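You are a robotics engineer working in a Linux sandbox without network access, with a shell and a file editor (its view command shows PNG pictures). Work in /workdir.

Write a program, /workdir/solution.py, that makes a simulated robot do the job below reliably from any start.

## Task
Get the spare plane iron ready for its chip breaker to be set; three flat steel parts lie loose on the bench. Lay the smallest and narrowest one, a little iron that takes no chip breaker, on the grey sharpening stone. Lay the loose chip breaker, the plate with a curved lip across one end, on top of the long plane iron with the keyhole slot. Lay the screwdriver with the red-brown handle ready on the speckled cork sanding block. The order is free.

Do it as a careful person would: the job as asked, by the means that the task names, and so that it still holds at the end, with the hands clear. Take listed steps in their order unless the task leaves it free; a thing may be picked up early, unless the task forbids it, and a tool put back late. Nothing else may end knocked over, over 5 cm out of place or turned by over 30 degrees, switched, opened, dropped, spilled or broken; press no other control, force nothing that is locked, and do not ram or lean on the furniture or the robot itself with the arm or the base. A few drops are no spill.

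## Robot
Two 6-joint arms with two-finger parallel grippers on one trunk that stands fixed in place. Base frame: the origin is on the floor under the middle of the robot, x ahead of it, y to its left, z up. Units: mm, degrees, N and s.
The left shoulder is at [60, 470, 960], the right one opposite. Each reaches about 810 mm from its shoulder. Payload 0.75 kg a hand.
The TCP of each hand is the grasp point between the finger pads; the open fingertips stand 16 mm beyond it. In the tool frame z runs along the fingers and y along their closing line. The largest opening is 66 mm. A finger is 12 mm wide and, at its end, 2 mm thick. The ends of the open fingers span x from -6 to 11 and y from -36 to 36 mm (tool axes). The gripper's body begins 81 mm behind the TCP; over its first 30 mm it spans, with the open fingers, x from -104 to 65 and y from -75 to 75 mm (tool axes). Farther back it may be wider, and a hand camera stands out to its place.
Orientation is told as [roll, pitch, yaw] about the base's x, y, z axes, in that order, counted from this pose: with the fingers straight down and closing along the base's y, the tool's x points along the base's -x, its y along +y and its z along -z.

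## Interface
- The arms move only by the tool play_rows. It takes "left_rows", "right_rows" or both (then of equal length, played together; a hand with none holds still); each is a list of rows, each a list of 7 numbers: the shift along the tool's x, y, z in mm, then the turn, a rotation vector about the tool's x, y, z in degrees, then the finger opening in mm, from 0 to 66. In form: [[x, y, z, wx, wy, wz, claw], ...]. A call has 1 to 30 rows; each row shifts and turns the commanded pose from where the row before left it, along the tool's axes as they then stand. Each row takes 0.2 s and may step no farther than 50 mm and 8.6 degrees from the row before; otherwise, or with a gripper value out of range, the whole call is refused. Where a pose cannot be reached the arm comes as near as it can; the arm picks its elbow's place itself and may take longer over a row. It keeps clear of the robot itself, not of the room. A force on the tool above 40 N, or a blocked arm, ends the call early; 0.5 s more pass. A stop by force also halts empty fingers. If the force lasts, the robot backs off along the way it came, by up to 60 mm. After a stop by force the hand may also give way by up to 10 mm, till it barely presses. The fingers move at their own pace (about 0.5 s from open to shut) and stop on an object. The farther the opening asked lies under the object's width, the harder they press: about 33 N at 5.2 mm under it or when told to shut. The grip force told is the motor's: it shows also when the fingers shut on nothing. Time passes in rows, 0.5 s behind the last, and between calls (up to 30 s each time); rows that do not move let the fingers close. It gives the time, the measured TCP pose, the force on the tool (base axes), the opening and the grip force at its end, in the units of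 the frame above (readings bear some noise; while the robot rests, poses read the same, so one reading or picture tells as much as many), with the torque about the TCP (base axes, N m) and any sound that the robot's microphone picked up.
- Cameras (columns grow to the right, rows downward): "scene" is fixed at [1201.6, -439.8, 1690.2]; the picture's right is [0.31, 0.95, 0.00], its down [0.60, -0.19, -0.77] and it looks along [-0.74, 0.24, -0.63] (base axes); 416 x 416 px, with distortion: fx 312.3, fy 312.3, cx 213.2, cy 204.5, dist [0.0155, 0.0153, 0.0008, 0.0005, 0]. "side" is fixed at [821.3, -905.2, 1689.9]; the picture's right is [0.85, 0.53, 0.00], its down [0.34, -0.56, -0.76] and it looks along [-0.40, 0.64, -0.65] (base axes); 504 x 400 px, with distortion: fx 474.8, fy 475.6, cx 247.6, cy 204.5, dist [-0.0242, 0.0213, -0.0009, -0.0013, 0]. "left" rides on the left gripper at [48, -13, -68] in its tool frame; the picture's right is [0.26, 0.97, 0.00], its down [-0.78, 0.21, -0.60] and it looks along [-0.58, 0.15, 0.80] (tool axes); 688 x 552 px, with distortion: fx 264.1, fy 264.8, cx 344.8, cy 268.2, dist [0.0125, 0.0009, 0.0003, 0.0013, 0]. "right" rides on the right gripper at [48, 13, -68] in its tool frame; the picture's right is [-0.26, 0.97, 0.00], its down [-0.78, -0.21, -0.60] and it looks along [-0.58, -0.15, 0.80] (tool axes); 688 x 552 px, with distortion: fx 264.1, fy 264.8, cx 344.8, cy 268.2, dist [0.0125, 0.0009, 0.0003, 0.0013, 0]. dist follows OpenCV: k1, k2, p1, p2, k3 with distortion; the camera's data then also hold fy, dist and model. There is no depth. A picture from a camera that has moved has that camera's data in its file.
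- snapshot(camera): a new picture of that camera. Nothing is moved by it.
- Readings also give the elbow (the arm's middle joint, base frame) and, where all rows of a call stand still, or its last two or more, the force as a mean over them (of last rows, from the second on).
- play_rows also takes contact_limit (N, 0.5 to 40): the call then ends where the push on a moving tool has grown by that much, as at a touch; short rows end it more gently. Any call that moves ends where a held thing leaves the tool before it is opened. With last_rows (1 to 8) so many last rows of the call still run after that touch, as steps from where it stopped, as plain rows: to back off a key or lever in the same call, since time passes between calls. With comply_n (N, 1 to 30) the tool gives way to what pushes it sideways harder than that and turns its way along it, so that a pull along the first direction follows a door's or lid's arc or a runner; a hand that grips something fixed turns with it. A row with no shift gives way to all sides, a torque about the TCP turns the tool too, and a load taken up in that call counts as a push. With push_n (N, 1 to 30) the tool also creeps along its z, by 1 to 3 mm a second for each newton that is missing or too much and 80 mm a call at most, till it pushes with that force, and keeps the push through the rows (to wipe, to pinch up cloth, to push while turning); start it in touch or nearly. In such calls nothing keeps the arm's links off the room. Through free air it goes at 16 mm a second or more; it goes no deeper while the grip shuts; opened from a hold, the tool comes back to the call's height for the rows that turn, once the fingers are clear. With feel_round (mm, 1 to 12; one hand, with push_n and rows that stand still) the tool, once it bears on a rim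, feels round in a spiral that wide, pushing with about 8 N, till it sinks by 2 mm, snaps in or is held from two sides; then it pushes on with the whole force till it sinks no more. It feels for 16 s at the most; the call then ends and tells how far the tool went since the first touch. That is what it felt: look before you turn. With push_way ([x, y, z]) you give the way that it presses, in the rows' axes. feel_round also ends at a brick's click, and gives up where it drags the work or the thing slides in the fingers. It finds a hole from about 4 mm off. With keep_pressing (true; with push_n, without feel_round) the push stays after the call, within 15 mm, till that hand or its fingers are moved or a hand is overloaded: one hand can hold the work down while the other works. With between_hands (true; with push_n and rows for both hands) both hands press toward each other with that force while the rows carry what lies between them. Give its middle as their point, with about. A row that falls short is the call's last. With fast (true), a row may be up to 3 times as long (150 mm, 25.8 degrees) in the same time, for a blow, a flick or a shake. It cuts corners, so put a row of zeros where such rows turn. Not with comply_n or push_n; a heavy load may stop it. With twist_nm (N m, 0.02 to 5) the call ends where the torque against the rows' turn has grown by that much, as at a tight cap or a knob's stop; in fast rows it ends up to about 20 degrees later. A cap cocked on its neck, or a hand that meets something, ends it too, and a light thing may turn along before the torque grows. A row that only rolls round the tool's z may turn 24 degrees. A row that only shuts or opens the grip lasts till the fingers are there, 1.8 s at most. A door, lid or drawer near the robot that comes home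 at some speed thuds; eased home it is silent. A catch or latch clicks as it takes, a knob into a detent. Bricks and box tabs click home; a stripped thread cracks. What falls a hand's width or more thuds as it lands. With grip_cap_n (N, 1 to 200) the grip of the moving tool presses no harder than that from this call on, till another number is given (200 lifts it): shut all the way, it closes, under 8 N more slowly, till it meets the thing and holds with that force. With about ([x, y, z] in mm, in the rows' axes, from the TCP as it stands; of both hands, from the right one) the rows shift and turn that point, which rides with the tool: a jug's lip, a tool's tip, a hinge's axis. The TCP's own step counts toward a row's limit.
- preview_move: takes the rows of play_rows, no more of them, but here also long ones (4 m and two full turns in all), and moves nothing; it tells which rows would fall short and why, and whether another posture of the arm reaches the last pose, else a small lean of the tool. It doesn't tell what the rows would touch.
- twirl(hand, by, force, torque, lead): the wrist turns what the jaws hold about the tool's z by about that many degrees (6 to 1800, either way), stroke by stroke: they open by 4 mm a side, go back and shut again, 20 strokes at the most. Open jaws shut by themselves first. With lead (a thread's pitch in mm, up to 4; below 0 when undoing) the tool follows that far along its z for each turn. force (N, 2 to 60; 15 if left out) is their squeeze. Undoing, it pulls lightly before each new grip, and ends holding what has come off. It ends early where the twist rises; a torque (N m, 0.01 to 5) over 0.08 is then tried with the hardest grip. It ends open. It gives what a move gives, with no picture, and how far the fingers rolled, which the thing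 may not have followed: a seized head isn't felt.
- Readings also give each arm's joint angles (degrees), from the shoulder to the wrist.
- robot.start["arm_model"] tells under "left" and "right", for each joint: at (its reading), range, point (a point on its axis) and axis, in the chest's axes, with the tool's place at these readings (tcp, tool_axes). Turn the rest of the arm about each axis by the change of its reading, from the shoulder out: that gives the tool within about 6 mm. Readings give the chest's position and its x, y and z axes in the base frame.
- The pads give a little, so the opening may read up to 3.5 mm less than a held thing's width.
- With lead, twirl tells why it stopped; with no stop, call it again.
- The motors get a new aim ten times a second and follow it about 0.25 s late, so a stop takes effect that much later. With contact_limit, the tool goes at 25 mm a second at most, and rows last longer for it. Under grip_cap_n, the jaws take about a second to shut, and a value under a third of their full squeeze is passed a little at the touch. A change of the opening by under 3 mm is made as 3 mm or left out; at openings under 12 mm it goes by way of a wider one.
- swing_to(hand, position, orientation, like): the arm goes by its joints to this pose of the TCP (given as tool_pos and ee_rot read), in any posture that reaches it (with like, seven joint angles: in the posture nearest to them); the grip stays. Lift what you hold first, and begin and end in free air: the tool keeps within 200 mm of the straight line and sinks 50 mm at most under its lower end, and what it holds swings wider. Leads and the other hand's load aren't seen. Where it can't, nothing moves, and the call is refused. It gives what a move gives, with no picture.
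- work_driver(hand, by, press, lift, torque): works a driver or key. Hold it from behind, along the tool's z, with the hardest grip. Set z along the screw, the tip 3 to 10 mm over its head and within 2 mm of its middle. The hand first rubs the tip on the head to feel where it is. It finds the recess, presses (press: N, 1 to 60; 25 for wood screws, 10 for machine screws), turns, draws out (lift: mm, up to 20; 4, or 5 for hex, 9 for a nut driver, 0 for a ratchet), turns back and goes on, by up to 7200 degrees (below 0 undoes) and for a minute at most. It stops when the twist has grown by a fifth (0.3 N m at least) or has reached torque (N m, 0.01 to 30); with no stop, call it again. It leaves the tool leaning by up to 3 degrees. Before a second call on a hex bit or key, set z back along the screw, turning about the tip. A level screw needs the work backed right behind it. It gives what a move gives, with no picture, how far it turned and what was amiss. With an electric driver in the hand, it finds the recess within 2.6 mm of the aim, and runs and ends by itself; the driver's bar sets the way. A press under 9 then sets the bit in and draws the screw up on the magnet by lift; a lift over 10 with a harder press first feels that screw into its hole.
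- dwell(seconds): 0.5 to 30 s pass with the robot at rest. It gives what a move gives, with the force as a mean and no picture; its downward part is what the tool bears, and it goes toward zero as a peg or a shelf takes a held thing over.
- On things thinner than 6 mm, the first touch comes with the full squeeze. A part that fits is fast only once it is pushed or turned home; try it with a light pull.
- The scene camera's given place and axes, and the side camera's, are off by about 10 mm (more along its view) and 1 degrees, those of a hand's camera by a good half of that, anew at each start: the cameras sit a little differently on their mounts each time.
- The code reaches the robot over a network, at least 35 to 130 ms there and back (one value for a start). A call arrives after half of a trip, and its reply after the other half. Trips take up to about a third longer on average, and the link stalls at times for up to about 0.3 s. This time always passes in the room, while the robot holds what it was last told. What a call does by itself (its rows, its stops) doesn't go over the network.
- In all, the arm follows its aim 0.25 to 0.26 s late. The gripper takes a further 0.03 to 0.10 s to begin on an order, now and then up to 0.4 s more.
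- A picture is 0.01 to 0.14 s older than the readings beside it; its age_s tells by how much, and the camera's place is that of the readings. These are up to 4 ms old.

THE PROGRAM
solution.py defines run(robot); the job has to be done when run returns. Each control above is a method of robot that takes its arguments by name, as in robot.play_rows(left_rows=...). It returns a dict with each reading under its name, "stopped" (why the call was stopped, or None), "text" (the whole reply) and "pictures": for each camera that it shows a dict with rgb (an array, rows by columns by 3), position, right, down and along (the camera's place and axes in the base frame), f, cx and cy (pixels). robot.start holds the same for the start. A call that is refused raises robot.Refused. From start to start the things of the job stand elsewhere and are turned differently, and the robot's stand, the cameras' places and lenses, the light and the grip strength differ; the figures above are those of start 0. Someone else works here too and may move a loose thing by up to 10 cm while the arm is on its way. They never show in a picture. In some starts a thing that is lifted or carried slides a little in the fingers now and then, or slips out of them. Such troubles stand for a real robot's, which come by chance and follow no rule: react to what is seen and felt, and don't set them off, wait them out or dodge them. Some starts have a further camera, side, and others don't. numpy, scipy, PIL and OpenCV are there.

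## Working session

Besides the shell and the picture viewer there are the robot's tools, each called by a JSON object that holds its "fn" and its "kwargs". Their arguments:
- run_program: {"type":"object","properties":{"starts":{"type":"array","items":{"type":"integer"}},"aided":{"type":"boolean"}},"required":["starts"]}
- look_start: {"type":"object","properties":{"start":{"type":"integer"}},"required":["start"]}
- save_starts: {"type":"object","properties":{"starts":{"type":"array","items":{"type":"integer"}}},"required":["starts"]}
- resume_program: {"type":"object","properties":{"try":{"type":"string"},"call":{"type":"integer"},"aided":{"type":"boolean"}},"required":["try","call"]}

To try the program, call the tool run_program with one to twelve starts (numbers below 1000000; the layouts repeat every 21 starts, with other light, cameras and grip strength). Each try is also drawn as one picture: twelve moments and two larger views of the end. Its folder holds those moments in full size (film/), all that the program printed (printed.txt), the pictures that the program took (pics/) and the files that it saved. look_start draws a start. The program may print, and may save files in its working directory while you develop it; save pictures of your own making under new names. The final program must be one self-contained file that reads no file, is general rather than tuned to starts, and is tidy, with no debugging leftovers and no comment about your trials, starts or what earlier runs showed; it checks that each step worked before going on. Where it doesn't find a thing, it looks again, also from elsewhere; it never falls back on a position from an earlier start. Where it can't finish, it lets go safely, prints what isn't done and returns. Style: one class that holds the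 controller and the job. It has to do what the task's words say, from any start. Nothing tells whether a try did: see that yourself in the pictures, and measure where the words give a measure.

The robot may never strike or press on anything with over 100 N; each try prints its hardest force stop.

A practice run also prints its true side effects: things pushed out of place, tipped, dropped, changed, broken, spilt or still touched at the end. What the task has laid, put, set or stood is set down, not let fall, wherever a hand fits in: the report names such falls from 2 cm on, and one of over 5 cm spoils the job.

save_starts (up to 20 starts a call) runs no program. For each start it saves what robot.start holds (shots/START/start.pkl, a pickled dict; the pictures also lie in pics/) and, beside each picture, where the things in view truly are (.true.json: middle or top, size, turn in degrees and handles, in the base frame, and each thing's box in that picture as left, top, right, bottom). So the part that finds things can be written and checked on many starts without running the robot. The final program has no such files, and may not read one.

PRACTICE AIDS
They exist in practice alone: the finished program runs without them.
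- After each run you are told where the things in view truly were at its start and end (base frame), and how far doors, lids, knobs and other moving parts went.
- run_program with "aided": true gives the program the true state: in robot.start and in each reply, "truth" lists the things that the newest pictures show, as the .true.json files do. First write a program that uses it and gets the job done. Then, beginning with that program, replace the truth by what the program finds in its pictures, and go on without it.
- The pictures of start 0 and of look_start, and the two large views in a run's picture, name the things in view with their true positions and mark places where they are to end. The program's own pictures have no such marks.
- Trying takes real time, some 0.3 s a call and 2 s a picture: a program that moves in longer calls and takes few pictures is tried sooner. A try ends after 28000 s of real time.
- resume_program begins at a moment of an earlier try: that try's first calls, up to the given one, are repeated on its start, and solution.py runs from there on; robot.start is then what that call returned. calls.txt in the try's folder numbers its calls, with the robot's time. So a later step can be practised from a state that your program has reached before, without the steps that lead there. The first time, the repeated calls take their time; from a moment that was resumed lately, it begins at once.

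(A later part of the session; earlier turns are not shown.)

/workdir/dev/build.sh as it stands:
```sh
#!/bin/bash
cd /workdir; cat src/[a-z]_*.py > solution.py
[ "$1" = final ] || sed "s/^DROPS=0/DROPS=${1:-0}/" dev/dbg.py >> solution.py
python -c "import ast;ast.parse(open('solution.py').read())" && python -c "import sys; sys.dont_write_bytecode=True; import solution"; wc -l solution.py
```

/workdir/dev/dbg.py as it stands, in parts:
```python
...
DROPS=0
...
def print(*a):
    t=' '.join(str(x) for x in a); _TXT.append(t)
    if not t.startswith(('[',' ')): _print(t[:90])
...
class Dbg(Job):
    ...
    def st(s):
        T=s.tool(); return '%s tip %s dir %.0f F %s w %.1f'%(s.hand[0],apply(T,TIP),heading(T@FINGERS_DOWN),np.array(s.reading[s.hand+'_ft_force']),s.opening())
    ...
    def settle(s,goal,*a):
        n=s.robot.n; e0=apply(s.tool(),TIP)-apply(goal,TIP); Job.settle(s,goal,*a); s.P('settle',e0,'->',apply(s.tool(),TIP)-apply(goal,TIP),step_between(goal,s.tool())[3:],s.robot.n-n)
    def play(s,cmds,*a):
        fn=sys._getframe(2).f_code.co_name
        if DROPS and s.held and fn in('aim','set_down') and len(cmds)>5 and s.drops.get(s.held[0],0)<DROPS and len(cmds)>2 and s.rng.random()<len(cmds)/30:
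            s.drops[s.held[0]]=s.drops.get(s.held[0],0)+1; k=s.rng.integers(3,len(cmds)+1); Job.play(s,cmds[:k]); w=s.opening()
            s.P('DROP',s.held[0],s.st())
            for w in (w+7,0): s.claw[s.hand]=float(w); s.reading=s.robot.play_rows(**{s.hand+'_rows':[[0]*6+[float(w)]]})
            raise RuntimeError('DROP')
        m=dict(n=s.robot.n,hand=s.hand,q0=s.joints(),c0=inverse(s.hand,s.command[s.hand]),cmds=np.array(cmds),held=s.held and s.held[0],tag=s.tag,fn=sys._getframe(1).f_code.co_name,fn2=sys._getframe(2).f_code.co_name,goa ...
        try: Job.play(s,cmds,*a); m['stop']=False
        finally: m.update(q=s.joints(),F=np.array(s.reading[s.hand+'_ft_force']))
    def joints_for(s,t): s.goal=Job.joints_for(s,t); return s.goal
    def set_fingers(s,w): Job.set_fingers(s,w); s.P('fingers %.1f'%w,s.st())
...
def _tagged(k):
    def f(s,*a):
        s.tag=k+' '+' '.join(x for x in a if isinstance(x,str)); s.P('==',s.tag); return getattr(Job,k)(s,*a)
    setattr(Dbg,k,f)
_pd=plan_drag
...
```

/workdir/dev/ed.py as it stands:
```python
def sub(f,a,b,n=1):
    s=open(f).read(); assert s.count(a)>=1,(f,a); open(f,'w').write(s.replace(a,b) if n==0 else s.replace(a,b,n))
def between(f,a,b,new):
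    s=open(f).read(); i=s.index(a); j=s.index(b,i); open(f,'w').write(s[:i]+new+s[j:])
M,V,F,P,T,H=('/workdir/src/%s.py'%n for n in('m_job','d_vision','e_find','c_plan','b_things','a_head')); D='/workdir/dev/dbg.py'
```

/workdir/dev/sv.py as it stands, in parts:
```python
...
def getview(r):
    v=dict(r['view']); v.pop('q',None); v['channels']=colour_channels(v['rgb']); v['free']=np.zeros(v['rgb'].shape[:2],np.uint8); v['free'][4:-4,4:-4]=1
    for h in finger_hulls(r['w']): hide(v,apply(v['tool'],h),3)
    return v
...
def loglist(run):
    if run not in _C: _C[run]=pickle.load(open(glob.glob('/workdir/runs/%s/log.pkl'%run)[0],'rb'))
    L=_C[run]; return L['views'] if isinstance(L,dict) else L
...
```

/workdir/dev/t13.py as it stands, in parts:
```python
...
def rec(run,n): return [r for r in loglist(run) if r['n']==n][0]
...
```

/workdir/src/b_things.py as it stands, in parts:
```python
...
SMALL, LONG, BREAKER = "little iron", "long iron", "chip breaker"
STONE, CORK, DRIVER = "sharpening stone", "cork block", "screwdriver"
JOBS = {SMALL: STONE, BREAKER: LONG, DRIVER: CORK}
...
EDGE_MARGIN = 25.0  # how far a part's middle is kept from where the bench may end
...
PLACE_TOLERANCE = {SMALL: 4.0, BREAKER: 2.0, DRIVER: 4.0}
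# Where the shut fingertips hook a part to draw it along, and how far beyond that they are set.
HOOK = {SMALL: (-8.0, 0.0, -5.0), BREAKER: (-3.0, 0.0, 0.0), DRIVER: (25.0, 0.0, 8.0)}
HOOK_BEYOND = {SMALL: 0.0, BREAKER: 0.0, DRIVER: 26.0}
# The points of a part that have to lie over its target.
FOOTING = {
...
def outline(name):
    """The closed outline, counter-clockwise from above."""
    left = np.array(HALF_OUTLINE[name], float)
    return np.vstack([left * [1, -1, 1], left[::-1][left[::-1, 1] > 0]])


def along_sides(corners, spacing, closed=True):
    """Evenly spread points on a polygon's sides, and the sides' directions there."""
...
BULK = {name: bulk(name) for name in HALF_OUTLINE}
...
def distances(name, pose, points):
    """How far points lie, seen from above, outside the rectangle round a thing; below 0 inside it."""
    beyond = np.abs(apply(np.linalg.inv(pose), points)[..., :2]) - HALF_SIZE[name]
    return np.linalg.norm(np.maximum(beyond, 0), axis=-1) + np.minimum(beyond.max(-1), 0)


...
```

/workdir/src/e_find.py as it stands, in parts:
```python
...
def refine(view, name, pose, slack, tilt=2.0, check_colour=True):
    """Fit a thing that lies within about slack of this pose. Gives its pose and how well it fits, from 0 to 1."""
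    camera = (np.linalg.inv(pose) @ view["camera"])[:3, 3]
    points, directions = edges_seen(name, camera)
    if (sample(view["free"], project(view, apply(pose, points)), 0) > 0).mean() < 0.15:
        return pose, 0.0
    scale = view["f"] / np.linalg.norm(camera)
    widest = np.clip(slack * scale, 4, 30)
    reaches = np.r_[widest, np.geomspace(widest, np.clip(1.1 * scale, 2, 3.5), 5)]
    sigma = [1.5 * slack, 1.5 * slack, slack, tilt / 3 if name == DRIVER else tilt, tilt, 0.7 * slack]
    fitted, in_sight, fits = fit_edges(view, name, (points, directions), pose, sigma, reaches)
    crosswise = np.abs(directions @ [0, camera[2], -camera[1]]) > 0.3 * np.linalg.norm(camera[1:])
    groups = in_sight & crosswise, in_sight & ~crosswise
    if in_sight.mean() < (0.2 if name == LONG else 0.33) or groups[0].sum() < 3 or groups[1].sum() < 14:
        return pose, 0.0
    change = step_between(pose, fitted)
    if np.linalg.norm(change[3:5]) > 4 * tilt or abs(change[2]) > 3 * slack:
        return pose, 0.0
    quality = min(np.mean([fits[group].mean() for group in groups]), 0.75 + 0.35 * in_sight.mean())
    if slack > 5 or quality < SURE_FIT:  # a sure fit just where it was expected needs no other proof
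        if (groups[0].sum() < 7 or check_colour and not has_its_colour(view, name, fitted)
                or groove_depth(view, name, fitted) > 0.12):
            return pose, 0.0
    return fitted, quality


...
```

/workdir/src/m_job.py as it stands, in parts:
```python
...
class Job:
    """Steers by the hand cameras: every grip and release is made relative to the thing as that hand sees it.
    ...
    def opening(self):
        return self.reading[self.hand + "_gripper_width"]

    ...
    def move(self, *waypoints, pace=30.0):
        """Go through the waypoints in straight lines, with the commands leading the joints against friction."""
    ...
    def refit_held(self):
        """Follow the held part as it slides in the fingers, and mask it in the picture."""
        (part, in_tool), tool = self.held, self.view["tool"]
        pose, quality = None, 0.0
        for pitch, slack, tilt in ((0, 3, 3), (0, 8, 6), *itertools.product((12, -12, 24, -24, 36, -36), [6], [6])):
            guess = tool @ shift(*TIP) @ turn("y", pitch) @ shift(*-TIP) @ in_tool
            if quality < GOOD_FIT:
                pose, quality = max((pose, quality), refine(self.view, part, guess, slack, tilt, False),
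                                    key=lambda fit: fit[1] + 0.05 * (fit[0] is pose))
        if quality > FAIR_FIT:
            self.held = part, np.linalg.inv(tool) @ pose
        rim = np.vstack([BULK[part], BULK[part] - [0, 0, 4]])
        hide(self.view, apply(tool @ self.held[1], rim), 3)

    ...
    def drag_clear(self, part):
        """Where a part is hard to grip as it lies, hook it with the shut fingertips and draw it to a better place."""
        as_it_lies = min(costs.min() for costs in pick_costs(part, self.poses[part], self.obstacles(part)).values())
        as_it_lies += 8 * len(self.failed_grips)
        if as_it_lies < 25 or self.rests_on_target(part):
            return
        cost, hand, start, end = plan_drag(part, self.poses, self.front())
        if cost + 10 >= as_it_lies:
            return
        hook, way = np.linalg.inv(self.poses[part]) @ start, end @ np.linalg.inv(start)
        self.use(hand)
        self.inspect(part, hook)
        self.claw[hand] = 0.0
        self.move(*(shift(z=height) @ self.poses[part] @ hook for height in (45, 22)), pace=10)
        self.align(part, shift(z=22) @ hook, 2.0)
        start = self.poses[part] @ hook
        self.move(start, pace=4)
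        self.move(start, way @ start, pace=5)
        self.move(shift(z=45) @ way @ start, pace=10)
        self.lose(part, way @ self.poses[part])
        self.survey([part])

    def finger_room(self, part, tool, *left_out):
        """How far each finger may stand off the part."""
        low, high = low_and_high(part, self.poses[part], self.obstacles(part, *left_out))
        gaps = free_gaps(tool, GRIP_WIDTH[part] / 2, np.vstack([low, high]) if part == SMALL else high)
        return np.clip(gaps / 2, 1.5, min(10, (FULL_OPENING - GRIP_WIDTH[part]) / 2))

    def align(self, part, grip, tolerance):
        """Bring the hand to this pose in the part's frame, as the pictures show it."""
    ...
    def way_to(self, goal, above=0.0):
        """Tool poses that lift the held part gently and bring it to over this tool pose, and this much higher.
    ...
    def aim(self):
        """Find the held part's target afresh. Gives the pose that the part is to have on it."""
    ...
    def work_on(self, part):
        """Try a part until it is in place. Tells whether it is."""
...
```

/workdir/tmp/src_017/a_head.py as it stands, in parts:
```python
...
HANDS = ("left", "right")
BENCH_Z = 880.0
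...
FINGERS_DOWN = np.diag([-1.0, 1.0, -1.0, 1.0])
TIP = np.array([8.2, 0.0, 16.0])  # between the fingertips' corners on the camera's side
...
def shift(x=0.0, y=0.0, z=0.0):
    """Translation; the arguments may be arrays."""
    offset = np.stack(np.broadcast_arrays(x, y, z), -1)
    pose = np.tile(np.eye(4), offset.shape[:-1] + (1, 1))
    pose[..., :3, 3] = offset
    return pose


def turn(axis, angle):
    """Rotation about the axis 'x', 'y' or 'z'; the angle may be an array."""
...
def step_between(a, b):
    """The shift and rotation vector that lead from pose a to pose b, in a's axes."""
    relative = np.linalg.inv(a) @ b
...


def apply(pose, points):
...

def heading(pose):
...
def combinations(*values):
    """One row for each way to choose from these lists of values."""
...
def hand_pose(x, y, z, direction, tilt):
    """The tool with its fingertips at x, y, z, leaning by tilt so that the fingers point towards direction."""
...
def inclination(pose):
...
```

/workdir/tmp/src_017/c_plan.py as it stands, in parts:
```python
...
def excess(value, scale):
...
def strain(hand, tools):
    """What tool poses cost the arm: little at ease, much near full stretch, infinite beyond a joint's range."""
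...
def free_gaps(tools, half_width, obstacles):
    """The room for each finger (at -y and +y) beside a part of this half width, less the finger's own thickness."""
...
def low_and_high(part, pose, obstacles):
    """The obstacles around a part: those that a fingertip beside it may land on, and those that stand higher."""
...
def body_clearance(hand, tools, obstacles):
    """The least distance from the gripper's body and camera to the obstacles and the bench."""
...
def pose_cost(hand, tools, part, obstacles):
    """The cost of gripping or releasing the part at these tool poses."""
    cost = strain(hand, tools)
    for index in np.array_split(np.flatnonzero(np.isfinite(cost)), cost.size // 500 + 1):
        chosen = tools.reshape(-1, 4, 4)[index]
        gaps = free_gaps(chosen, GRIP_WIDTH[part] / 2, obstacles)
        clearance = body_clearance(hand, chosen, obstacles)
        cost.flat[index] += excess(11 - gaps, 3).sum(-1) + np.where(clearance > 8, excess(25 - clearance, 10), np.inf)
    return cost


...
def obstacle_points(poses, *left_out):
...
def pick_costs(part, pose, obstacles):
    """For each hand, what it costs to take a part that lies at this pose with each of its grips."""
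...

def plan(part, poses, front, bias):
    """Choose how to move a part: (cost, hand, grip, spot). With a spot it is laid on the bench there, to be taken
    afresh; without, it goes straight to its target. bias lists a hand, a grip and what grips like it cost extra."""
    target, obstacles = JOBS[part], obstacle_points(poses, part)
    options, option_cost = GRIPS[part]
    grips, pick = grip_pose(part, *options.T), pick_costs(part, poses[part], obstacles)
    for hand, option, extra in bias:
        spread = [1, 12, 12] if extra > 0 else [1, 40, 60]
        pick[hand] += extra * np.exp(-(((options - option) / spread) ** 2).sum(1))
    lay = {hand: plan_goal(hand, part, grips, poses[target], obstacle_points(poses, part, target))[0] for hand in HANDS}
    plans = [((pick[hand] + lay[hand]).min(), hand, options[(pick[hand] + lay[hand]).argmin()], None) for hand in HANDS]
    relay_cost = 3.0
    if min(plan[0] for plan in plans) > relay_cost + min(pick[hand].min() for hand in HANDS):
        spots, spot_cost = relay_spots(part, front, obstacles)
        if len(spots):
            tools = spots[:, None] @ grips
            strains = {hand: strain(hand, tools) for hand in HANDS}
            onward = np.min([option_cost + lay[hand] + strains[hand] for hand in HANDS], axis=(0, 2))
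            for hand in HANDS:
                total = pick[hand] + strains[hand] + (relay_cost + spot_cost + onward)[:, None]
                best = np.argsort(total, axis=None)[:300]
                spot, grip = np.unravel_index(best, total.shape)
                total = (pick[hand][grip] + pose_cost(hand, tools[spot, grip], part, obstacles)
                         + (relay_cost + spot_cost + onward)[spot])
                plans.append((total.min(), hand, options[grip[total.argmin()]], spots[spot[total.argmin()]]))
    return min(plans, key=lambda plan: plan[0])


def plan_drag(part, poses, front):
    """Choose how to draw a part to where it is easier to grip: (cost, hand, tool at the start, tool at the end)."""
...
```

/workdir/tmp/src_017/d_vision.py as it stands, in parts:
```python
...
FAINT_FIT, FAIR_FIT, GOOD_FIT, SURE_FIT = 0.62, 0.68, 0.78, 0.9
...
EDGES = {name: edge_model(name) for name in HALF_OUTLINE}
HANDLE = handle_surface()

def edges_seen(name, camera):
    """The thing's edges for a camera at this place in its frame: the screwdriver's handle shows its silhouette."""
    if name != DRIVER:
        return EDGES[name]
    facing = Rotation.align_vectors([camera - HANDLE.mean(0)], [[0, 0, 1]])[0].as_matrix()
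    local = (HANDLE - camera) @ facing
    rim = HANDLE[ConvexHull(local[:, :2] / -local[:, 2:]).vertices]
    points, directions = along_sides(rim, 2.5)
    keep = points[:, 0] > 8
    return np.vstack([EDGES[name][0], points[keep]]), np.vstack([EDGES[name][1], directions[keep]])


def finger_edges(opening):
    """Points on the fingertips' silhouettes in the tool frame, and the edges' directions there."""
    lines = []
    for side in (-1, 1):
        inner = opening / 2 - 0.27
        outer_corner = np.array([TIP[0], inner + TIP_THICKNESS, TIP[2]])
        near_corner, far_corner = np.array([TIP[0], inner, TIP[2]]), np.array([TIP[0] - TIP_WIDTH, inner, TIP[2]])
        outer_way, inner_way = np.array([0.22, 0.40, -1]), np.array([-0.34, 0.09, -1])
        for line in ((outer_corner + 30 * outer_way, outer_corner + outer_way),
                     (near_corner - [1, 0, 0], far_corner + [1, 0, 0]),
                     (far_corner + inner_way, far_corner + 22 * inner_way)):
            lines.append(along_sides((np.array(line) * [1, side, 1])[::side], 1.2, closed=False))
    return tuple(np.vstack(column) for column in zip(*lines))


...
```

View /workdir/tmp/m1.png

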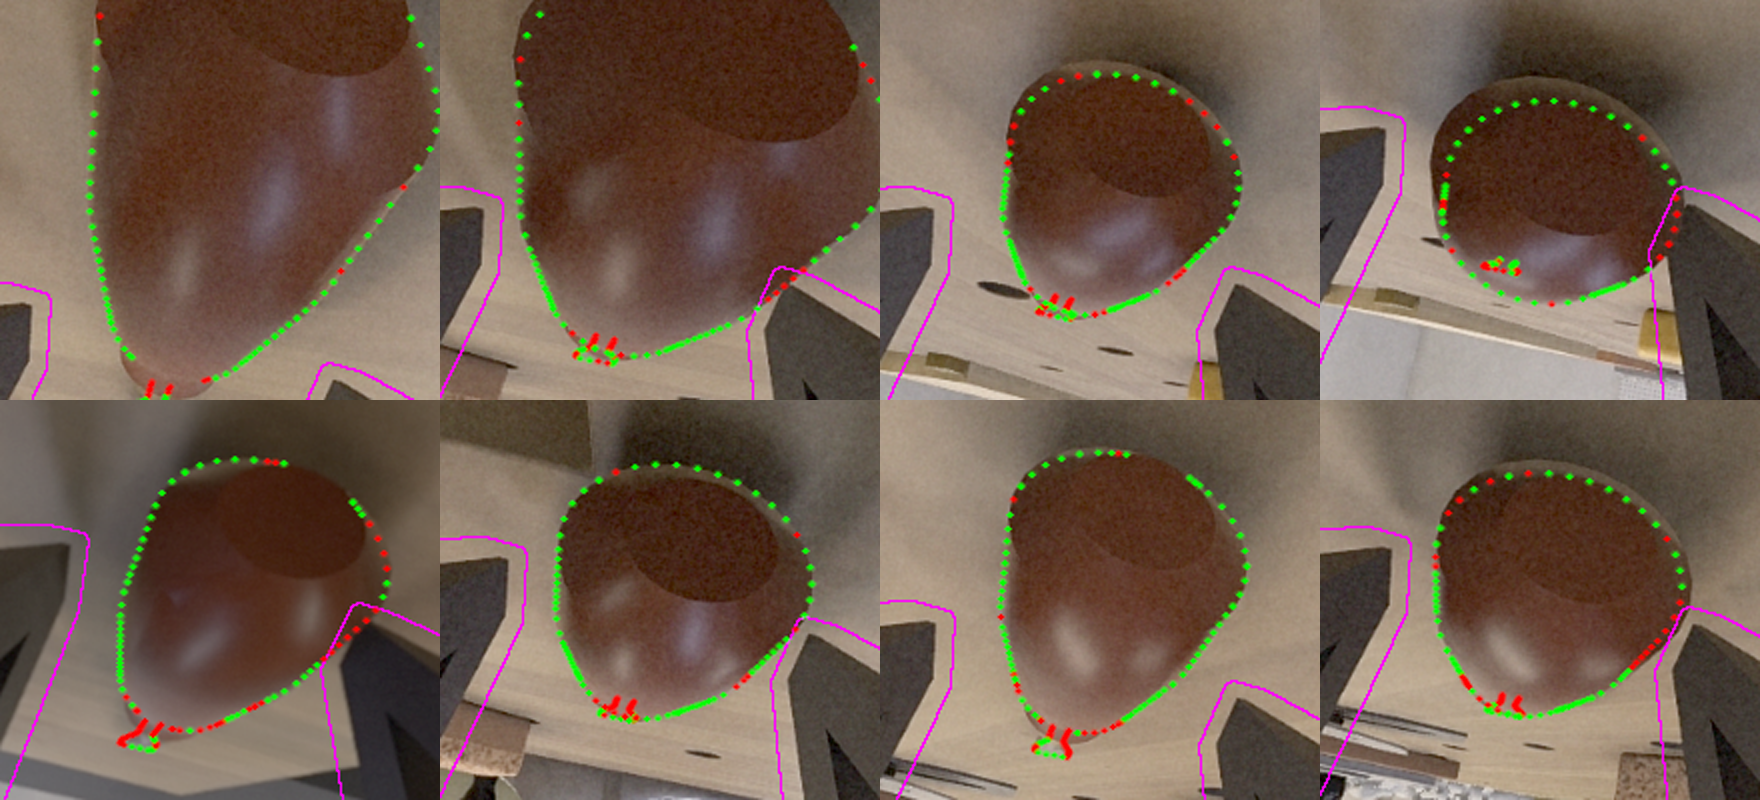

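```bash
cd /workdir/dev; cat > t37.py <<'E'
from t13 import *
Q=[];H=[]
for f in sorted(glob.glob('/workdir/runs/01[5-9]_start*/log.pkl')):
    run=f.split('/')[3]
    for r in loglist(run):
        v=None
        if r.get('held2') and r['held'][0]==DRIVER and r['tag'].startswith('grasp'):
            v=getview(r); P=v['tool']@r['held'][1]; f_,q=refine(v,DRIVER,P,3,3,False); d=step_between(P,f_); H.append([q,*np.abs(d[[0,1,2,4,5]])])
        elif r['tag']=='grasp screwdriver' and not r['held']:
            v=getview(r); P=r['before'][DRIVER]; f_,q=refine(v,DRIVER,P,5,r['tilt']); d=step_between(P,f_); Q.append([q,*np.abs(d[[0,1,2,4,5]])])
for A in (Q,H): print(len(A)); print(np.percentile(A,[2,5,10,25,50,90,98],axis=0).T)
E
python t37.py; cat > e.py <<'E'
from ed import *
between(V,'def edges_seen','def finger_edges','''def edges_seen(name, camera):
    """The thing's edges for a camera at this place in its frame. The screwdriver's handle shows its silhouette, and
    may hide the blade."""
    if name != DRIVER:
        return EDGES[name]
    facing = Rotation.align_vectors([camera - HANDLE.mean(0)], [[0, 0, 1]])[0].as_matrix()
    handle, blade = ((points - camera) @ facing for points in (HANDLE, EDGES[name][0]))
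    hull = ConvexHull(handle[:, :2] / -handle[:, 2:])
    bare = (blade[:, :2] / -blade[:, 2:] @ hull.equations[:, :2].T + hull.equations[:, 2]).max(1) > 0.04
    rim = along_sides(HANDLE[hull.vertices], 2.5)
    return tuple(np.vstack([a[bare], b[rim[0][:, 0] > 8]]) for a, b in zip(EDGES[name], rim))


''')
sub(F,'''    reaches = np.r_[widest, np.geomspace(widest, np.clip(1.1 * scale, 2, 3.5), 5)]
''','''    finest = np.clip(1.6 * scale, 2, 5) if name == DRIVER else np.clip(1.1 * scale, 2, 3.5)
    reaches = np.r_[widest, np.geomspace(widest, finest, 5)]
''')
between(M,'        pose, quality = None, 0.0\n        for pitch','        rim = np.vstack([BULK[part]','''        for slack, tilt, needed in ((3, 3, FAIR_FIT), (8, 6, GOOD_FIT)):
            pose, quality = refine(self.view, part, tool @ in_tool, slack, tilt, False)
            if quality > needed:
                self.held = part, np.linalg.inv(tool) @ pose
            if quality > GOOD_FIT:
                break
''')
E
python e.py; python t37.py
```

```text
169
[[0.6  0.65 0.69 0.74 0.81 0.97 0.98]
 [0.02 0.05 0.07 0.16 0.4  1.38 2.1 ]
 [0.01 0.03 0.04 0.1  0.23 0.64 0.93]
 [0.01 0.03 0.05 0.1  0.3  1.05 1.95]
 [0.01 0.03 0.06 0.14 0.39 0.89 1.58]
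 [0.   0.01 0.02 0.06 0.11 0.38 0.66]]
48
[[0.46 0.52 0.58 0.64 0.71 0.91 0.96]
 [0.   0.02 0.07 0.15 0.28 0.9  1.35]
 [0.01 0.02 0.09 0.16 0.37 0.75 1.09]
 [0.02 0.06 0.15 0.26 0.52 1.19 1.48]
 [0.02 0.03 0.06 0.19 0.43 1.18 1.61]
 [0.01 0.01 0.03 0.16 0.36 0.69 0.98]]
169
[[0.78 0.81 0.83 0.86 0.9  0.98 0.99]
 [0.04 0.05 0.07 0.18 0.39 1.4  1.94]
 [0.   0.03 0.05 0.09 0.22 0.64 0.89]
 [0.01 0.02 0.05 0.13 0.3  1.09 1.89]
 [0.02 0.03 0.05 0.13 0.36 0.91 1.5 ]
 [0.   0.01 0.02 0.05 0.11 0.36 0.8 ]]
48
[[0.   0.57 0.71 0.8  0.86 0.97 0.98]
 [0.   0.04 0.07 0.15 0.31 0.75 1.31]
 [0.   0.01 0.08 0.16 0.33 0.67 0.94]
 [0.   0.03 0.17 0.29 0.47 1.13 1.44]
 [0.   0.02 0.04 0.15 0.33 1.05 1.35]
 [0.   0.01 0.04 0.08 0.29 0.69 0.91]]
```

```bash
cd /workdir/dev; cat > e.py <<'E'
from ed import *
between(P,'def plan_drag','def way_out','''def plan_drag(part, poses, front):
    """Choose how to draw a part to where it is easier to grip: (cost, hand, tool at the start, tool at the end)."""
    pose, obstacles = poses[part], obstacle_points(poses, part)
    flat, hook = shift(*pose[:2, 3], BENCH_Z) @ turn("z", heading(pose)), apply(pose, HOOK[part])
    high = low_and_high(part, flat, obstacles)[1]
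    direction, tilt = combinations(range(0, 360, 15), range(10, 46, 5)).T
    plans = [(np.inf, None, None, None)]
    for angle, length in itertools.product(range(0, 360, 20), range(25, 126, 20)):
        way = apply(turn("z", angle), [1.0, 0, 0])
        stages = shift(*np.outer(way, np.linspace(0, length, 8))) @ flat
        apart = distances(part, stages, obstacles).min(1)
        if apart[-1] < 3 or apart.min() < min(apart[0], 3) - 2 or stages[-1, 0, 3] < front + EDGE_MARGIN:
            continue
        start = hand_pose(*(hook - HOOK_BEYOND[part] * way), direction, tilt)
        tools = shift(*np.linspace(0, [*length * way[:2], BENCH_Z + HOOK[part][2] - hook[2]], 4).T)[:, None] @ start
        cost = (length / 40 + min(costs.min() for costs in pick_costs(part, stages[-1], obstacles).values())
                + excess(tilt - 15, 14) + np.cos(np.radians(direction - angle)) + 1
                + excess(8 - free_gaps(tools, 0.0, high), 1.5).max(0).sum(-1))
        for hand in HANDS:
            ends = tools[[0, -1]]
            total = cost + (strain(hand, ends) + excess(25 - body_clearance(hand, ends, obstacles), 5)).sum(0)
            plans.append((total.min(), hand, *ends[:, total.argmin()]))
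    return min(plans, key=lambda plan: plan[0])


''')
E
python e.py; cat > t38.py <<'E'
from t13 import *
r=rec('018_start74',133); poses=dict(r['before']); poses[SMALL]=poses[SMALL]
print({k:np.r_[p[:3,3],heading(p)].round() for k,p in poses.items()})
print({h:c.min() for h,c in pick_costs(DRIVER,poses[DRIVER],obstacle_points(poses,DRIVER)).items()})
t=time.time(); c,h,a,b=plan_drag(DRIVER,poses,465); print(time.time()-t,c,h,apply(a,TIP),apply(b,TIP),heading(a@FINGERS_DOWN),inclination(a@FINGERS_DOWN))
print(apply(np.linalg.inv(poses[DRIVER]),apply(a,TIP)),apply(np.linalg.inv(poses[DRIVER]),apply(b,TIP)))
print(apply(np.linalg.inv(poses[DRIVER])@poses[CORK],outline(CORK)))
# synthetic: the driver beside the cork, nearer to the robot
for cy,yaw in ((200,0),(200,60),(150,120),(250,90)):
  for side in (1,-1):
    for flip in (0,180):
      poses[CORK]=shift(600,cy,880)@turn('z',yaw); poses[DRIVER]=poses[CORK]@shift(0,side*47)@turn('z',flip)@shift(-25)
      pc=min(c.min() for c in pick_costs(DRIVER,poses[DRIVER],obstacle_points(poses,DRIVER)).values())
      c,h,a,b=plan_drag(DRIVER,poses,465); I=np.linalg.inv(poses[DRIVER])
      print(cy,yaw,side,flip,'pick %.0f drag %.0f'%(pc,c),h,apply(I,apply(a,TIP)).round(),apply(I,apply(b,TIP)).round(),(heading(I@a@FINGERS_DOWN)).round(),inclination(a@FINGERS_DOWN).round())
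E
python t38.py
```

```text
{'cork block': array([699., 160., 879.,  65.]), 'screwdriver': array([ 675.,  221.,  883., -131.]), 'chip breaker': array([544., -36., 881.,  26.]), 'little iron': array([ 588., -170.,  905.,  178.]), 'sharpening stone': array([ 587., -173.,  879.,   -0.]), 'long iron': array([548., -34., 884.,  27.])}
{'left': np.float64(inf), 'right': np.float64(inf)}
2.3872735500335693 9.034082494085796 left [662.89 176.39 891.14] [641.19 299.49 888.  ] -30.00000000000003 40.00000000000001
[41.32 20.24  8.  ] [-37.14 -77.07   4.86]
[[ 74.38 103.57  26.08]
 [-31.36  73.27  26.08]
 [-14.29  13.66  26.08]
 [ 91.46  43.96  26.08]]
200 0 1 0 pick 67 drag 8 left [49. -9.  8.] [-12.  13.   8.] -90.0 40.0
200 0 1 180 pick 67 drag 8 left [1. 9. 8.] [ 62. -13.   8.] 90.0 40.0
200 0 -1 0 pick 75 drag 50 left [49.  9.  8.] [-12. -13.   8.] 30.0 45.0
200 0 -1 180 pick 74 drag 50 left [ 1. -9.  8.] [62. 13.  8.] -150.0 45.0
200 60 1 0 pick 65 drag 5 left [51.  0.  8.] [-54.   0.   8.] -90.0 15.0
200 60 1 180 pick 65 drag 6 left [51. -0.  8.] [-54.  -0.   8.] 90.0 15.0Traceback (most recent call last):
  File "/workdir/dev/t38.py", line 15, in <module>
    print(cy,yaw,side,flip,'pick %.0f drag %.0f'%(pc,c),h,apply(I,apply(a,TIP)).round(),apply(I,apply(b,TIP)).round(),(heading(I@a@FINGERS_DOWN)).round(),inclination(a@FINGERS_DOWN).round())
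                                                                  ~~~~~^^^^^^^
  File "/workdir/src/a_head.py", line 68, in apply
    return np.asarray(points) @ np.swapaxes(pose[..., :3, :3], -1, -2) + (
                                            ~~~~^^^^^^^^^^^^^
TypeError: 'NoneType' object is not subscriptable
```

```bash
cd /workdir/dev; cat > e.py <<'E'
from ed import *
between(T,'# Where the shut fingertips hook','# The points of a part','''# The least room for a finger beside a part, and what lack of room costs: a round handle gives way to the finger.
LEAST_ROOM = {SMALL: 1.5, BREAKER: 1.5, DRIVER: -3.0}
CROWDING_COST = {SMALL: 1.0, BREAKER: 1.0, DRIVER: 0.25}
# Where the shut fingertips hook a part to draw it along: in its slot, or this far along and across from its handle.
HOOK = {SMALL: (-8.0, 0.0, -5.0), BREAKER: (-3.0, 0.0, 0.0), DRIVER: (25.0, 0.0, 8.0)}
OFF_HANDLE = (58.0, 25.0)
''')
sub(P,'''        cost.flat[index] += excess(11 - gaps, 3).sum(-1) + np.where(clearance > 8, excess(25 - clearance, 10), np.inf)
''','''        cost.flat[index] += (CROWDING_COST[part] * excess(11 - gaps, 3).sum(-1)
                             + np.where(clearance > 8, excess(25 - clearance, 10), np.inf))
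''')
sub(P,'''        start = hand_pose(*(hook - HOOK_BEYOND[part] * way), direction, tilt)
''','''        along, across = way @ flat[:3, :2]
        if part == DRIVER and along > 0.75:
            continue
        beyond = 1 / np.abs(np.divide((along, across), OFF_HANDLE)).max() if part == DRIVER else 0.0
        start = hand_pose(*(hook - beyond * way), direction, tilt)
''')
sub(M,'np.clip(gaps / 2, 1.5, min(10','np.clip(gaps / 2, LEAST_ROOM[part], min(10')
sub(M,'for height in (45, 22)), pace=10)\n        self.align(part, shift(z=22) @ hook, 2.0)','for height in (50, 27)), pace=10)\n        self.align(part, shift(z=27) @ hook, 2.0)')
sub(D,'''        if DROPS and s.held''','''        if 0<DROPS<9 and s.held''')
sub(D,'''    def joints_for(s,t)''','''    def aim(s):
        P=Job.aim(s); p=s.held[0]; t=JOBS[p]
        if DROPS==9 and p==DRIVER and s.drops.get(p,0)<2:
            s.drops[p]=s.drops.get(p,0)+1; T=s.poses[t]; rel=np.linalg.inv(T)@P; yaw=heading(rel)
            if abs(np.sin(np.radians(yaw)))<0.6: yaw=180*round(yaw/180); half=31
            else: yaw=90+180*round((yaw-90)/180); half=55
            c=[T@turn('z',yaw)@shift(-25+s.rng.uniform(-20,20),sd*(half+16.5),33) for sd in(1,-1)]; g=np.linalg.inv(s.held[1])
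            c.sort(key=lambda x:float(strain(s.hand,x@g))+s.rng.uniform(0,6)); goal=c[0]@g
            s.move(*s.way_to(goal),goal); s.settle(goal,1.5); w=s.opening(); s.P('DROP',p,s.st())
            for w in (w+7,0): s.claw[s.hand]=float(w); s.reading=s.robot.play_rows(**{s.hand+'_rows':[[0]*6+[float(w)]]})
            raise RuntimeError('DROP')
        return P
    def joints_for(s,t)''')
sub(D,"return getattr(Job,k)(s,*a)\n    setattr","return g(s,*a)\n    g=getattr(Dbg,k); setattr")
E
python e.py; sed -i "s/      print(cy,yaw/      if h is None: print(cy,yaw,side,flip,'pick %.0f no drag'%pc); continue\n      print(cy,yaw/" t38.py; python t38.py | tail -20; grep -n "def _tagged" -A4 dbg.py
```

```text
[[ 74.38 103.57  26.08]
 [-31.36  73.27  26.08]
 [-14.29  13.66  26.08]
 [ 91.46  43.96  26.08]]
200 0 1 0 pick 18 drag 46 left [ 21. -25.   8.] [42. 98.  8.] 15.0 40.0
200 0 1 180 pick 17 drag 46 left [29. 25.  8.] [  8. -98.   8.] -165.0 40.0
200 0 -1 0 pick 21 drag 59 left [39. 25.  8.] [-23. -83.   8.] -15.0 30.0
200 0 -1 180 pick 20 drag 58 left [ 11. -25.   8.] [73. 83.  8.] 165.0 30.0
200 60 1 0 pick 17 drag 5 left [83.  0.  8.] [-22.   0.   8.] -90.0 15.0
200 60 1 180 pick 17 drag 6 left [83.  0.  8.] [-22.   0.   8.] 90.0 15.0
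200 60 -1 0 pick inf no drag
200 60 -1 180 pick inf no drag
150 120 1 0 pick 19 drag 77 left [ 21. -25.   8.] [35. 59.  8.] -180.0 15.0
150 120 1 180 pick 19 drag 6 left [83.  0.  8.] [-22.   0.   8.] 15.0 35.0
150 120 -1 0 pick 24 drag 67 left [11. 25.  8.] [ 73. -83.   8.] -165.0 30.0
150 120 -1 180 pick 27 drag 68 left [ 39. -25.   8.] [-23.  83.   8.] 15.0 30.0
250 90 1 0 pick 16 drag 7 left [ 83. -10.   8.] [-1.  5.  8.] -105.0 40.0
250 90 1 180 pick 16 drag 6 left [83. 10.  8.] [19. -1.  8.] 105.0 40.0
250 90 -1 0 pick 49 no drag
250 90 -1 180 pick inf no drag
68:def _tagged(k):
69-    def f(s,*a):
70-        s.tag=k+' '+' '.join(x for x in a if isinstance(x,str)); s.P('==',s.tag); return g(s,*a)
71-    g=getattr(Dbg,k); setattr(Dbg,k,f)
72-_pd=plan_drag
```

```bash
cd /workdir/dev; cat > e.py <<'E'
from ed import *
sub(P,'''        cost = (length / 40 + min(costs.min() for costs in pick_costs(part, stages[-1], obstacles).values())
                + excess(tilt - 15, 14) + np.cos(np.radians(direction - angle)) + 1
''','''        onward = min(least_pick_cost(part, stages[-1], obstacles), stages[-1, 0, 3] / 5)  # or at least come nearer
        cost = (onward + length / 40 + excess(tilt - 15, 14) + np.cos(np.radians(direction - angle)) + 1
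''')
sub(P,'''def plan(part, poses''','''def least_pick_cost(part, pose, obstacles):
    return min(costs.min() for costs in pick_costs(part, pose, obstacles).values())


def plan(part, poses''')
sub(M,'''        as_it_lies = min(costs.min() for costs in pick_costs(part, self.poses[part], self.obstacles(part)).values())
        as_it_lies += 8 * len(self.failed_grips)
''','''        as_it_lies = least_pick_cost(part, self.poses[part], self.obstacles(part)) + 8 * len(self.failed_grips)
''')
sub(D,'''    def joints_for(s,t)''','''    def work_on(s,p): return True if DROPS==9 and p!=DRIVER else Job.work_on(s,p)
    def still_in_place(s,p): return True if DROPS==9 and p!=DRIVER else Job.still_in_place(s,p)
    def joints_for(s,t)''')
E
python e.py; python t38.py | grep "pick inf\|pick 49"; ./build.sh 9
```

```text
200 60 -1 0 pick inf drag 391 left [55. 25.  8.] [36.  9.  8.] -90.0 25.0
200 60 -1 180 pick inf drag 399 left [ 55. -25.   8.] [36. -9.  8.] 90.0 25.0
250 90 -1 0 pick 49 drag 213 left [83. 10.  8.] [58.  6.  8.] 180.0 40.0
250 90 -1 180 pick inf drag 381 left [ 68. -25.   8.] [ 47. -12.   8.] 90.0 35.0
1480 solution.py
```

{"fn": "run_program", "kwargs": {"starts": [74,72,80,63], "aided": true}}

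```text
start 74: the program ran to its end; ended at 163 s after 110 calls; force stops 0; side effects: none; picture: runs/019_start74/film.png
truly, at the start (base frame, mm): block plane iron middle [498.0, 40.0, 881.0], turned -135.0 degrees; diamond sharpening stone middle [590.0, -170.0, 893.0], turned 90.0 degrees; spare chip breaker middle [490.0, 173.0, 888.0], turned 0.0 degrees; spare iron middle [554.0, -32.0, 881.0], turned -63.0 degrees; chip breaker screwdriver middle [508.0, 289.0, 890.0], turned 85.0 degrees; sanding block middle [650.0, 177.0, 895.0], turned -121.0 degrees; spare chip breaker screw middle [490.0, 192.0, 883.0], turned to 179.9 degrees (shut 0.0, open 180.0); smoothing plane lateral lever middle [565.0, -415.0, 985.0], turned to 0.0 degrees (shut -24.0, open 24.0); smoothing plane cam lever middle [562.0, -438.0, 988.0], turned to -0.0 degrees (shut 0.0, open 95.0); beeswax block middle [610.0, 450.0, 891.0], turned 70.0 degrees; smoothing plane depth wheel middle [560.0, -446.0, 914.0], turned to 60.0 degrees (shut -120.0, open 240.0); smoothing plane iron middle [558.0, -459.0, 950.0], turned -8.0 degrees; smoothing plane middle [557.0, -466.0, 942.0], turned -8.0 degrees; smoothing plane lever cap middle [555.0, -485.0, 939.0], turned -8.0 degrees; smoothing plane chip breaker middle [555.0, -483.0, 932.0], turned -8.0 degrees
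truly, at the end (base frame, mm): block plane iron middle [498.0, 40.0, 881.0], turned -135.0 degrees; diamond sharpening stone middle [590.0, -170.0, 893.0], turned 90.0 degrees; spare chip breaker middle [490.0, 173.0, 888.0], turned 0.0 degrees; spare iron middle [554.0, -32.0, 881.0], turned -63.0 degrees; chip breaker screwdriver middle [682.0, 170.0, 920.0], turned 92.0 degrees; sanding block middle [650.0, 165.0, 895.0], turned -120.0 degrees; smoothing plane cam lever middle [562.0, -438.0, 988.0], turned to -0.0 degrees (shut 0.0, open 95.0); smoothing plane iron middle [558.0, -459.0, 950.0], turned -8.0 degrees; smoothing plane lever cap middle [555.0, -485.0, 939.0], turned -8.0 degrees; smoothing plane chip breaker middle [555.0, -483.0, 932.0], turned -8.0 degrees; smoothing plane middle [557.0, -466.0, 942.0], turned -8.0 degrees; smoothing plane depth wheel middle [560.0, -446.0, 914.0], turned to 60.0 degrees (shut -120.0, open 240.0); jack plane cam lever middle [663.0, -415.0, 988.0], turned to -0.0 degrees (shut 0.0, open 95.0); beeswax block middle [610.0, 450.0, 891.0], turned 70.0 degrees; jack plane iron middle [659.0, -435.0, 950.0], turned -9.0 degrees; jack plane lever cap middle [655.0, -461.0, 939.0], turned -9.0 degrees
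truly, parts that move: spare chip breaker screw turns from 0 (shut) to 180 (open) degrees: 179.9 at the start, 179.9 to 179.9 on the way, 179.9 at the end; smoothing plane lateral lever turns from -24 (shut) to 24 (open) degrees: 0 at the start, 0 to 0 on the way, 0 at the end; smoothing plane cam lever turns from 0 (shut) to 95 (open) degrees: -0 at the start, -0 to -0 on the way, -0 at the end; smoothing plane depth wheel turns from -120 (shut) to 240 (open) degrees: 60 at the start, 60 to 60 on the way, 60 at the end; jack plane cam lever turns from 0 (shut) to 95 (open) degrees: -0 at the start, -0 to -0 on the way, -0 at the end; jack plane lateral lever turns from -24 (shut) to 24 (open) degrees: 0 at the start, 0 to 0 on the way, 0 at the end; short jack plane cam lever turns from 0 (shut) to 95 (open) degrees: -0 at the start, -0 to -0 on the way, -0 at the end; short jack plane depth wheel turns from -120 (shut) to 240 (open) degrees: 60 at the start, 60 to 60 on the way, 60 at the end
transfer failed: DROP
transfer failed: it has moved
transfer failed: DROP
transfer failed: it has moved
done

start 72: the program ran to its end; ended at 362 s after 265 calls; force stops 0; side effects: none; picture: runs/019_start72/film.png
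truly, at the start (base frame, mm): block plane iron middle [511.0, 39.0, 881.0], turned -117.0 degrees; diamond sharpening stone middle [609.0, -159.0, 893.0], turned -87.0 degrees; spare chip breaker middle [490.0, 173.0, 888.0], turned 0.0 degrees; spare iron middle [554.0, -32.0, 881.0], turned -63.0 degrees; chip breaker screwdriver middle [487.0, 450.0, 890.0], turned 165.0 degrees; sanding block middle [650.0, 238.0, 895.0], turned 17.0 degrees; spare chip breaker screw middle [490.0, 192.0, 883.0], turned to 179.9 degrees (shut 0.0, open 180.0); beeswax block middle [610.0, 450.0, 891.0], turned 70.0 degrees
truly, at the end (base frame, mm): block plane iron middle [511.0, 39.0, 881.0], turned -117.0 degrees; diamond sharpening stone middle [609.0, -159.0, 893.0], turned -87.0 degrees; spare chip breaker middle [490.0, 173.0, 888.0], turned 0.0 degrees; spare iron middle [554.0, -32.0, 881.0], turned -63.0 degrees; chip breaker screwdriver middle [676.0, 223.0, 920.0], turned 98.0 degrees; sanding block middle [654.0, 219.0, 895.0], turned 14.0 degrees; smoothing plane cam lever middle [562.0, -438.0, 988.0], turned to -0.0 degrees (shut 0.0, open 95.0); smoothing plane lateral lever middle [565.0, -415.0, 985.0], turned to 0.0 degrees (shut -24.0, open 24.0); smoothing plane iron middle [558.0, -459.0, 950.0], turned -8.0 degrees; smoothing plane lever cap middle [555.0, -485.0, 939.0], turned -8.0 degrees; smoothing plane chip breaker middle [555.0, -483.0, 932.0], turned -8.0 degrees; smoothing plane middle [557.0, -466.0, 942.0], turned -8.0 degrees; smoothing plane depth wheel middle [560.0, -446.0, 914.0], turned to 60.0 degrees (shut -120.0, open 240.0); jack plane cam lever middle [663.0, -415.0, 988.0], turned to -0.0 degrees (shut 0.0, open 95.0); beeswax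 block middle [610.0, 450.0, 891.0], turned 70.0 degrees; jack plane iron middle [659.0, -435.0, 950.0], turned -9.0 degrees
truly, parts that move: spare chip breaker screw turns from 0 (shut) to 180 (open) degrees: 179.9 at the start, 179.9 to 179.9 on the way, 179.9 at the end; smoothing plane cam lever turns from 0 (shut) to 95 (open) degrees: -0 at the start, -0 to -0 on the way, -0 at the end; smoothing plane lateral lever turns from -24 (shut) to 24 (open) degrees: 0 at the start, 0 to 0 on the way, 0 at the end; smoothing plane depth wheel turns from -120 (shut) to 240 (open) degrees: 60 at the start, 60 to 60 on the way, 60 at the end; jack plane cam lever turns from 0 (shut) to 95 (open) degrees: -0 at the start, -0 to -0 on the way, -0 at the end; short jack plane lateral lever turns from -24 (shut) to 24 (open) degrees: 0 at the start, 0 to 0 on the way, 0 at the end; short jack plane cam lever turns from 0 (shut) to 95 (open) degrees: -0 at the start, -0 to -0 on the way, -0 at the end; short jack plane depth wheel turns from -120 (shut) to 240 (open) degrees: 60 at the start, 60 to 60 on the way, 60 at the end
transfer failed: DROP
transfer failed: it isn't where it was
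transfer failed: it isn't in the fingers
transfer failed: it has moved
transfer failed: the fingers don't get down beside it
transfer failed: DROP
transfer failed: it isn't where it was
transfer failed: it isn't where it was
transfer failed: it isn't where it was
transfer failed: the fingers are not beside it
transfer failed: it has moved
transfer failed: it isn't where it was
done

start 80: the program ran to its end; ended at 507 s after 264 calls; force stops 0; side effects: none; picture: runs/019_start80/film.png
truly, at the start (base frame, mm): block plane iron middle [518.0, -10.0, 881.0], turned -128.0 degrees; diamond sharpening stone middle [540.0, -218.0, 893.0], turned 86.0 degrees; spare chip breaker middle [490.0, 123.0, 888.0], turned 0.0 degrees; spare iron middle [554.0, -82.0, 881.0], turned -63.0 degrees; chip breaker screwdriver middle [487.0, 399.0, 890.0], turned 168.0 degrees; sanding block middle [594.0, 121.0, 895.0], turned 128.0 degrees; spare chip breaker screw middle [490.0, 142.0, 883.0], turned to 179.9 degrees (shut 0.0, open 180.0); smoothing plane lever cap middle [555.0, -535.0, 939.0], turned -8.0 degrees; smoothing plane chip breaker middle [555.0, -533.0, 932.0], turned -8.0 degrees; smoothing plane iron middle [558.0, -509.0, 950.0], turned -8.0 degrees; smoothing plane cam lever middle [562.0, -488.0, 988.0], turned to -0.0 degrees (shut 0.0, open 95.0); poplar batten middle [599.0, -636.0, 884.0], turned -7.0 degrees; smoothing plane middle [557.0, -516.0, 942.0], turned -8.0 degrees; smoothing plane depth wheel middle [560.0, -496.0, 914.0], turned to 60.0 degrees (shut -120.0, open 240.0); smoothing plane lateral lever middle [565.0, -465.0, 985.0], turned to 0.0 degrees (shut -24.0, open 24.0); jack plane lever cap middle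 [655.0, -511.0, 939.0], turned -9.0 degrees
truly, at the end (base frame, mm): block plane iron middle [518.0, -10.0, 881.0], turned -128.0 degrees; diamond sharpening stone middle [540.0, -218.0, 893.0], turned 86.0 degrees; spare chip breaker middle [490.0, 123.0, 888.0], turned 0.0 degrees; spare iron middle [554.0, -82.0, 881.0], turned -63.0 degrees; chip breaker screwdriver middle [577.0, 52.0, 892.0], turned 20.0 degrees; sanding block middle [609.0, 131.0, 895.0], turned 126.0 degrees; smoothing plane lateral lever middle [565.0, -465.0, 985.0], turned to 0.0 degrees (shut -24.0, open 24.0); smoothing plane cam lever middle [562.0, -488.0, 988.0], turned to -0.0 degrees (shut 0.0, open 95.0); smoothing plane iron middle [558.0, -509.0, 950.0], turned -8.0 degrees; smoothing plane lever cap middle [555.0, -535.0, 939.0], turned -8.0 degrees; smoothing plane middle [557.0, -516.0, 942.0], turned -8.0 degrees; smoothing plane depth wheel middle [560.0, -496.0, 914.0], turned to 60.0 degrees (shut -120.0, open 240.0); smoothing plane chip breaker middle [555.0, -533.0, 932.0], turned -8.0 degrees; jack plane cam lever middle [663.0, -465.0, 988.0], turned to -0.0 degrees (shut 0.0, open 95.0); jack plane lateral lever middle [666.0, -442.0, 986.0], turned to 0.0 degrees (shut -24.0, open 24.0); beeswax block middle [610.0, 400.0, 891.0], turned 70.0 degrees
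truly, parts that move: spare chip breaker screw turns from 0 (shut) to 180 (open) degrees: 179.9 at the start, 179.9 to 179.9 on the way, 179.9 at the end; smoothing plane cam lever turns from 0 (shut) to 95 (open) degrees: -0 at the start, -0 to -0 on the way, -0 at the end; smoothing plane depth wheel turns from -120 (shut) to 240 (open) degrees: 60 at the start, 60 to 60 on the way, 60 at the end; smoothing plane lateral lever turns from -24 (shut) to 24 (open) degrees: 0 at the start, 0 to 0 on the way, 0 at the end; jack plane cam lever turns from 0 (shut) to 95 (open) degrees: -0 at the start, -0 to -0 on the way, -0 at the end; jack plane lateral lever turns from -24 (shut) to 24 (open) degrees: 0 at the start, 0 to 0 on the way, 0 at the end; short jack plane cam lever turns from 0 (shut) to 95 (open) degrees: -0 at the start, -0 to -0 on the way, -0 at the end; short jack plane depth wheel turns from -120 (shut) to 240 (open) degrees: 60 at the start, 60 to 60 on the way, 60 at the end
transfer failed: DROP
transfer failed: it isn't where it was
transfer failed: the fingers are not beside it
transfer failed: it isn't where it was
transfer failed: it isn't where it was
transfer failed: it isn't where it was
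transfer failed: it isn't where it was
transfer failed: it isn't where it was
transfer failed: it isn't where it was
transfer failed: it isn't where it was
transfer failed: it isn't where it was
transfer failed: it isn't where it was
transfer failed: it isn't where it was
not done: screwdriver

start 63: the program ran to its end; ended at 562 s after 383 calls; force stops 2, the hardest at 44 N; side effects: sander tipped; sander was pushed out of place; picture: runs/019_start63/film.png
truly, at the start (base frame, mm): block plane iron middle [514.0, -26.0, 881.0], turned -71.0 degrees; diamond sharpening stone middle [540.0, -220.0, 893.0], turned 90.0 degrees; spare chip breaker middle [440.0, 123.0, 888.0], turned 0.0 degrees; spare iron middle [504.0, -82.0, 883.0], turned -63.0 degrees; chip breaker screwdriver middle [651.0, 264.0, 890.0], turned 88.0 degrees; sanding block middle [538.0, 89.0, 895.0], turned -171.0 degrees; spare chip breaker screw middle [440.0, 142.0, 883.0], turned to 179.9 degrees (shut 0.0, open 180.0); beeswax block middle [560.0, 400.0, 891.0], turned 70.0 degrees; smoothing plane lateral lever middle [515.0, -465.0, 985.0], turned to 0.0 degrees (shut -24.0, open 24.0)
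truly, at the end (base frame, mm): block plane iron middle [514.0, -26.0, 881.0], turned -71.0 degrees; diamond sharpening stone middle [540.0, -220.0, 893.0], turned 90.0 degrees; spare chip breaker middle [440.0, 123.0, 888.0], turned 0.0 degrees; spare iron middle [504.0, -82.0, 883.0], turned -63.0 degrees; chip breaker screwdriver middle [586.0, 141.0, 890.0], turned 91.0 degrees; sanding block middle [546.0, 76.0, 911.0], turned -175.0 degrees; smoothing plane lateral lever middle [515.0, -465.0, 985.0], turned to 0.0 degrees (shut -24.0, open 24.0); smoothing plane cam lever middle [512.0, -488.0, 988.0], turned to -0.0 degrees (shut 0.0, open 95.0); smoothing plane iron middle [508.0, -509.0, 950.0], turned -8.0 degrees; smoothing plane lever cap middle [505.0, -535.0, 939.0], turned -8.0 degrees; smoothing plane middle [507.0, -516.0, 942.0], turned -8.0 degrees; smoothing plane depth wheel middle [510.0, -496.0, 914.0], turned to 60.0 degrees (shut -120.0, open 240.0); smoothing plane chip breaker middle [505.0, -533.0, 932.0], turned -8.0 degrees; jack plane cam lever middle [613.0, -465.0, 988.0], turned to -0.0 degrees (shut 0.0, open 95.0); jack plane lateral lever middle [616.0, -442.0, 986.0], turned to 0.0 degrees (shut -24.0, open 24.0); beeswax block middle [560.0, 400.0, 891.0], turned 70.0 degrees
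truly, parts that move: spare chip breaker screw turns from 0 (shut) to 180 (open) degrees: 179.9 at the start, 179.9 to 179.9 on the way, 179.9 at the end; smoothing plane lateral lever turns from -24 (shut) to 24 (open) degrees: 0 at the start, 0 to 0 on the way, 0 at the end; smoothing plane cam lever turns from 0 (shut) to 95 (open) degrees: -0 at the start, -0 to -0 on the way, -0 at the end; jack plane cam lever turns from 0 (shut) to 95 (open) degrees: -0 at the start, -0 to -0 on the way, -0 at the end; jack plane lateral lever turns from -24 (shut) to 24 (open) degrees: 0 at the start, 0 to 0 on the way, 0 at the end; smoothing plane depth wheel turns from -120 (shut) to 240 (open) degrees: 60 at the start, 60 to 60 on the way, 60 at the end; jack plane depth wheel turns from -120 (shut) to 240 (open) degrees: 60 at the start, 60 to 60 on the way, 60 at the end; short jack plane lateral lever turns from -24 (shut) to 24 (open) degrees: 0 at the start, 0 to 0 on the way, 0 at the end
transfer failed: DROP
transfer failed: it has moved
transfer failed: the cork block isn't where it was
transfer failed: the cork block isn't where it was
transfer failed: the cork block isn't where it was
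transfer failed: can't find the cork block
transfer failed: it has moved
transfer failed: the cork block isn't where it was
transfer failed: the cork block isn't where it was
transfer failed: the cork block isn't where it was
transfer failed: the cork block isn't where it was
transfer failed: it isn't where it was
transfer failed: it isn't where it was
not done: screwdriver
```

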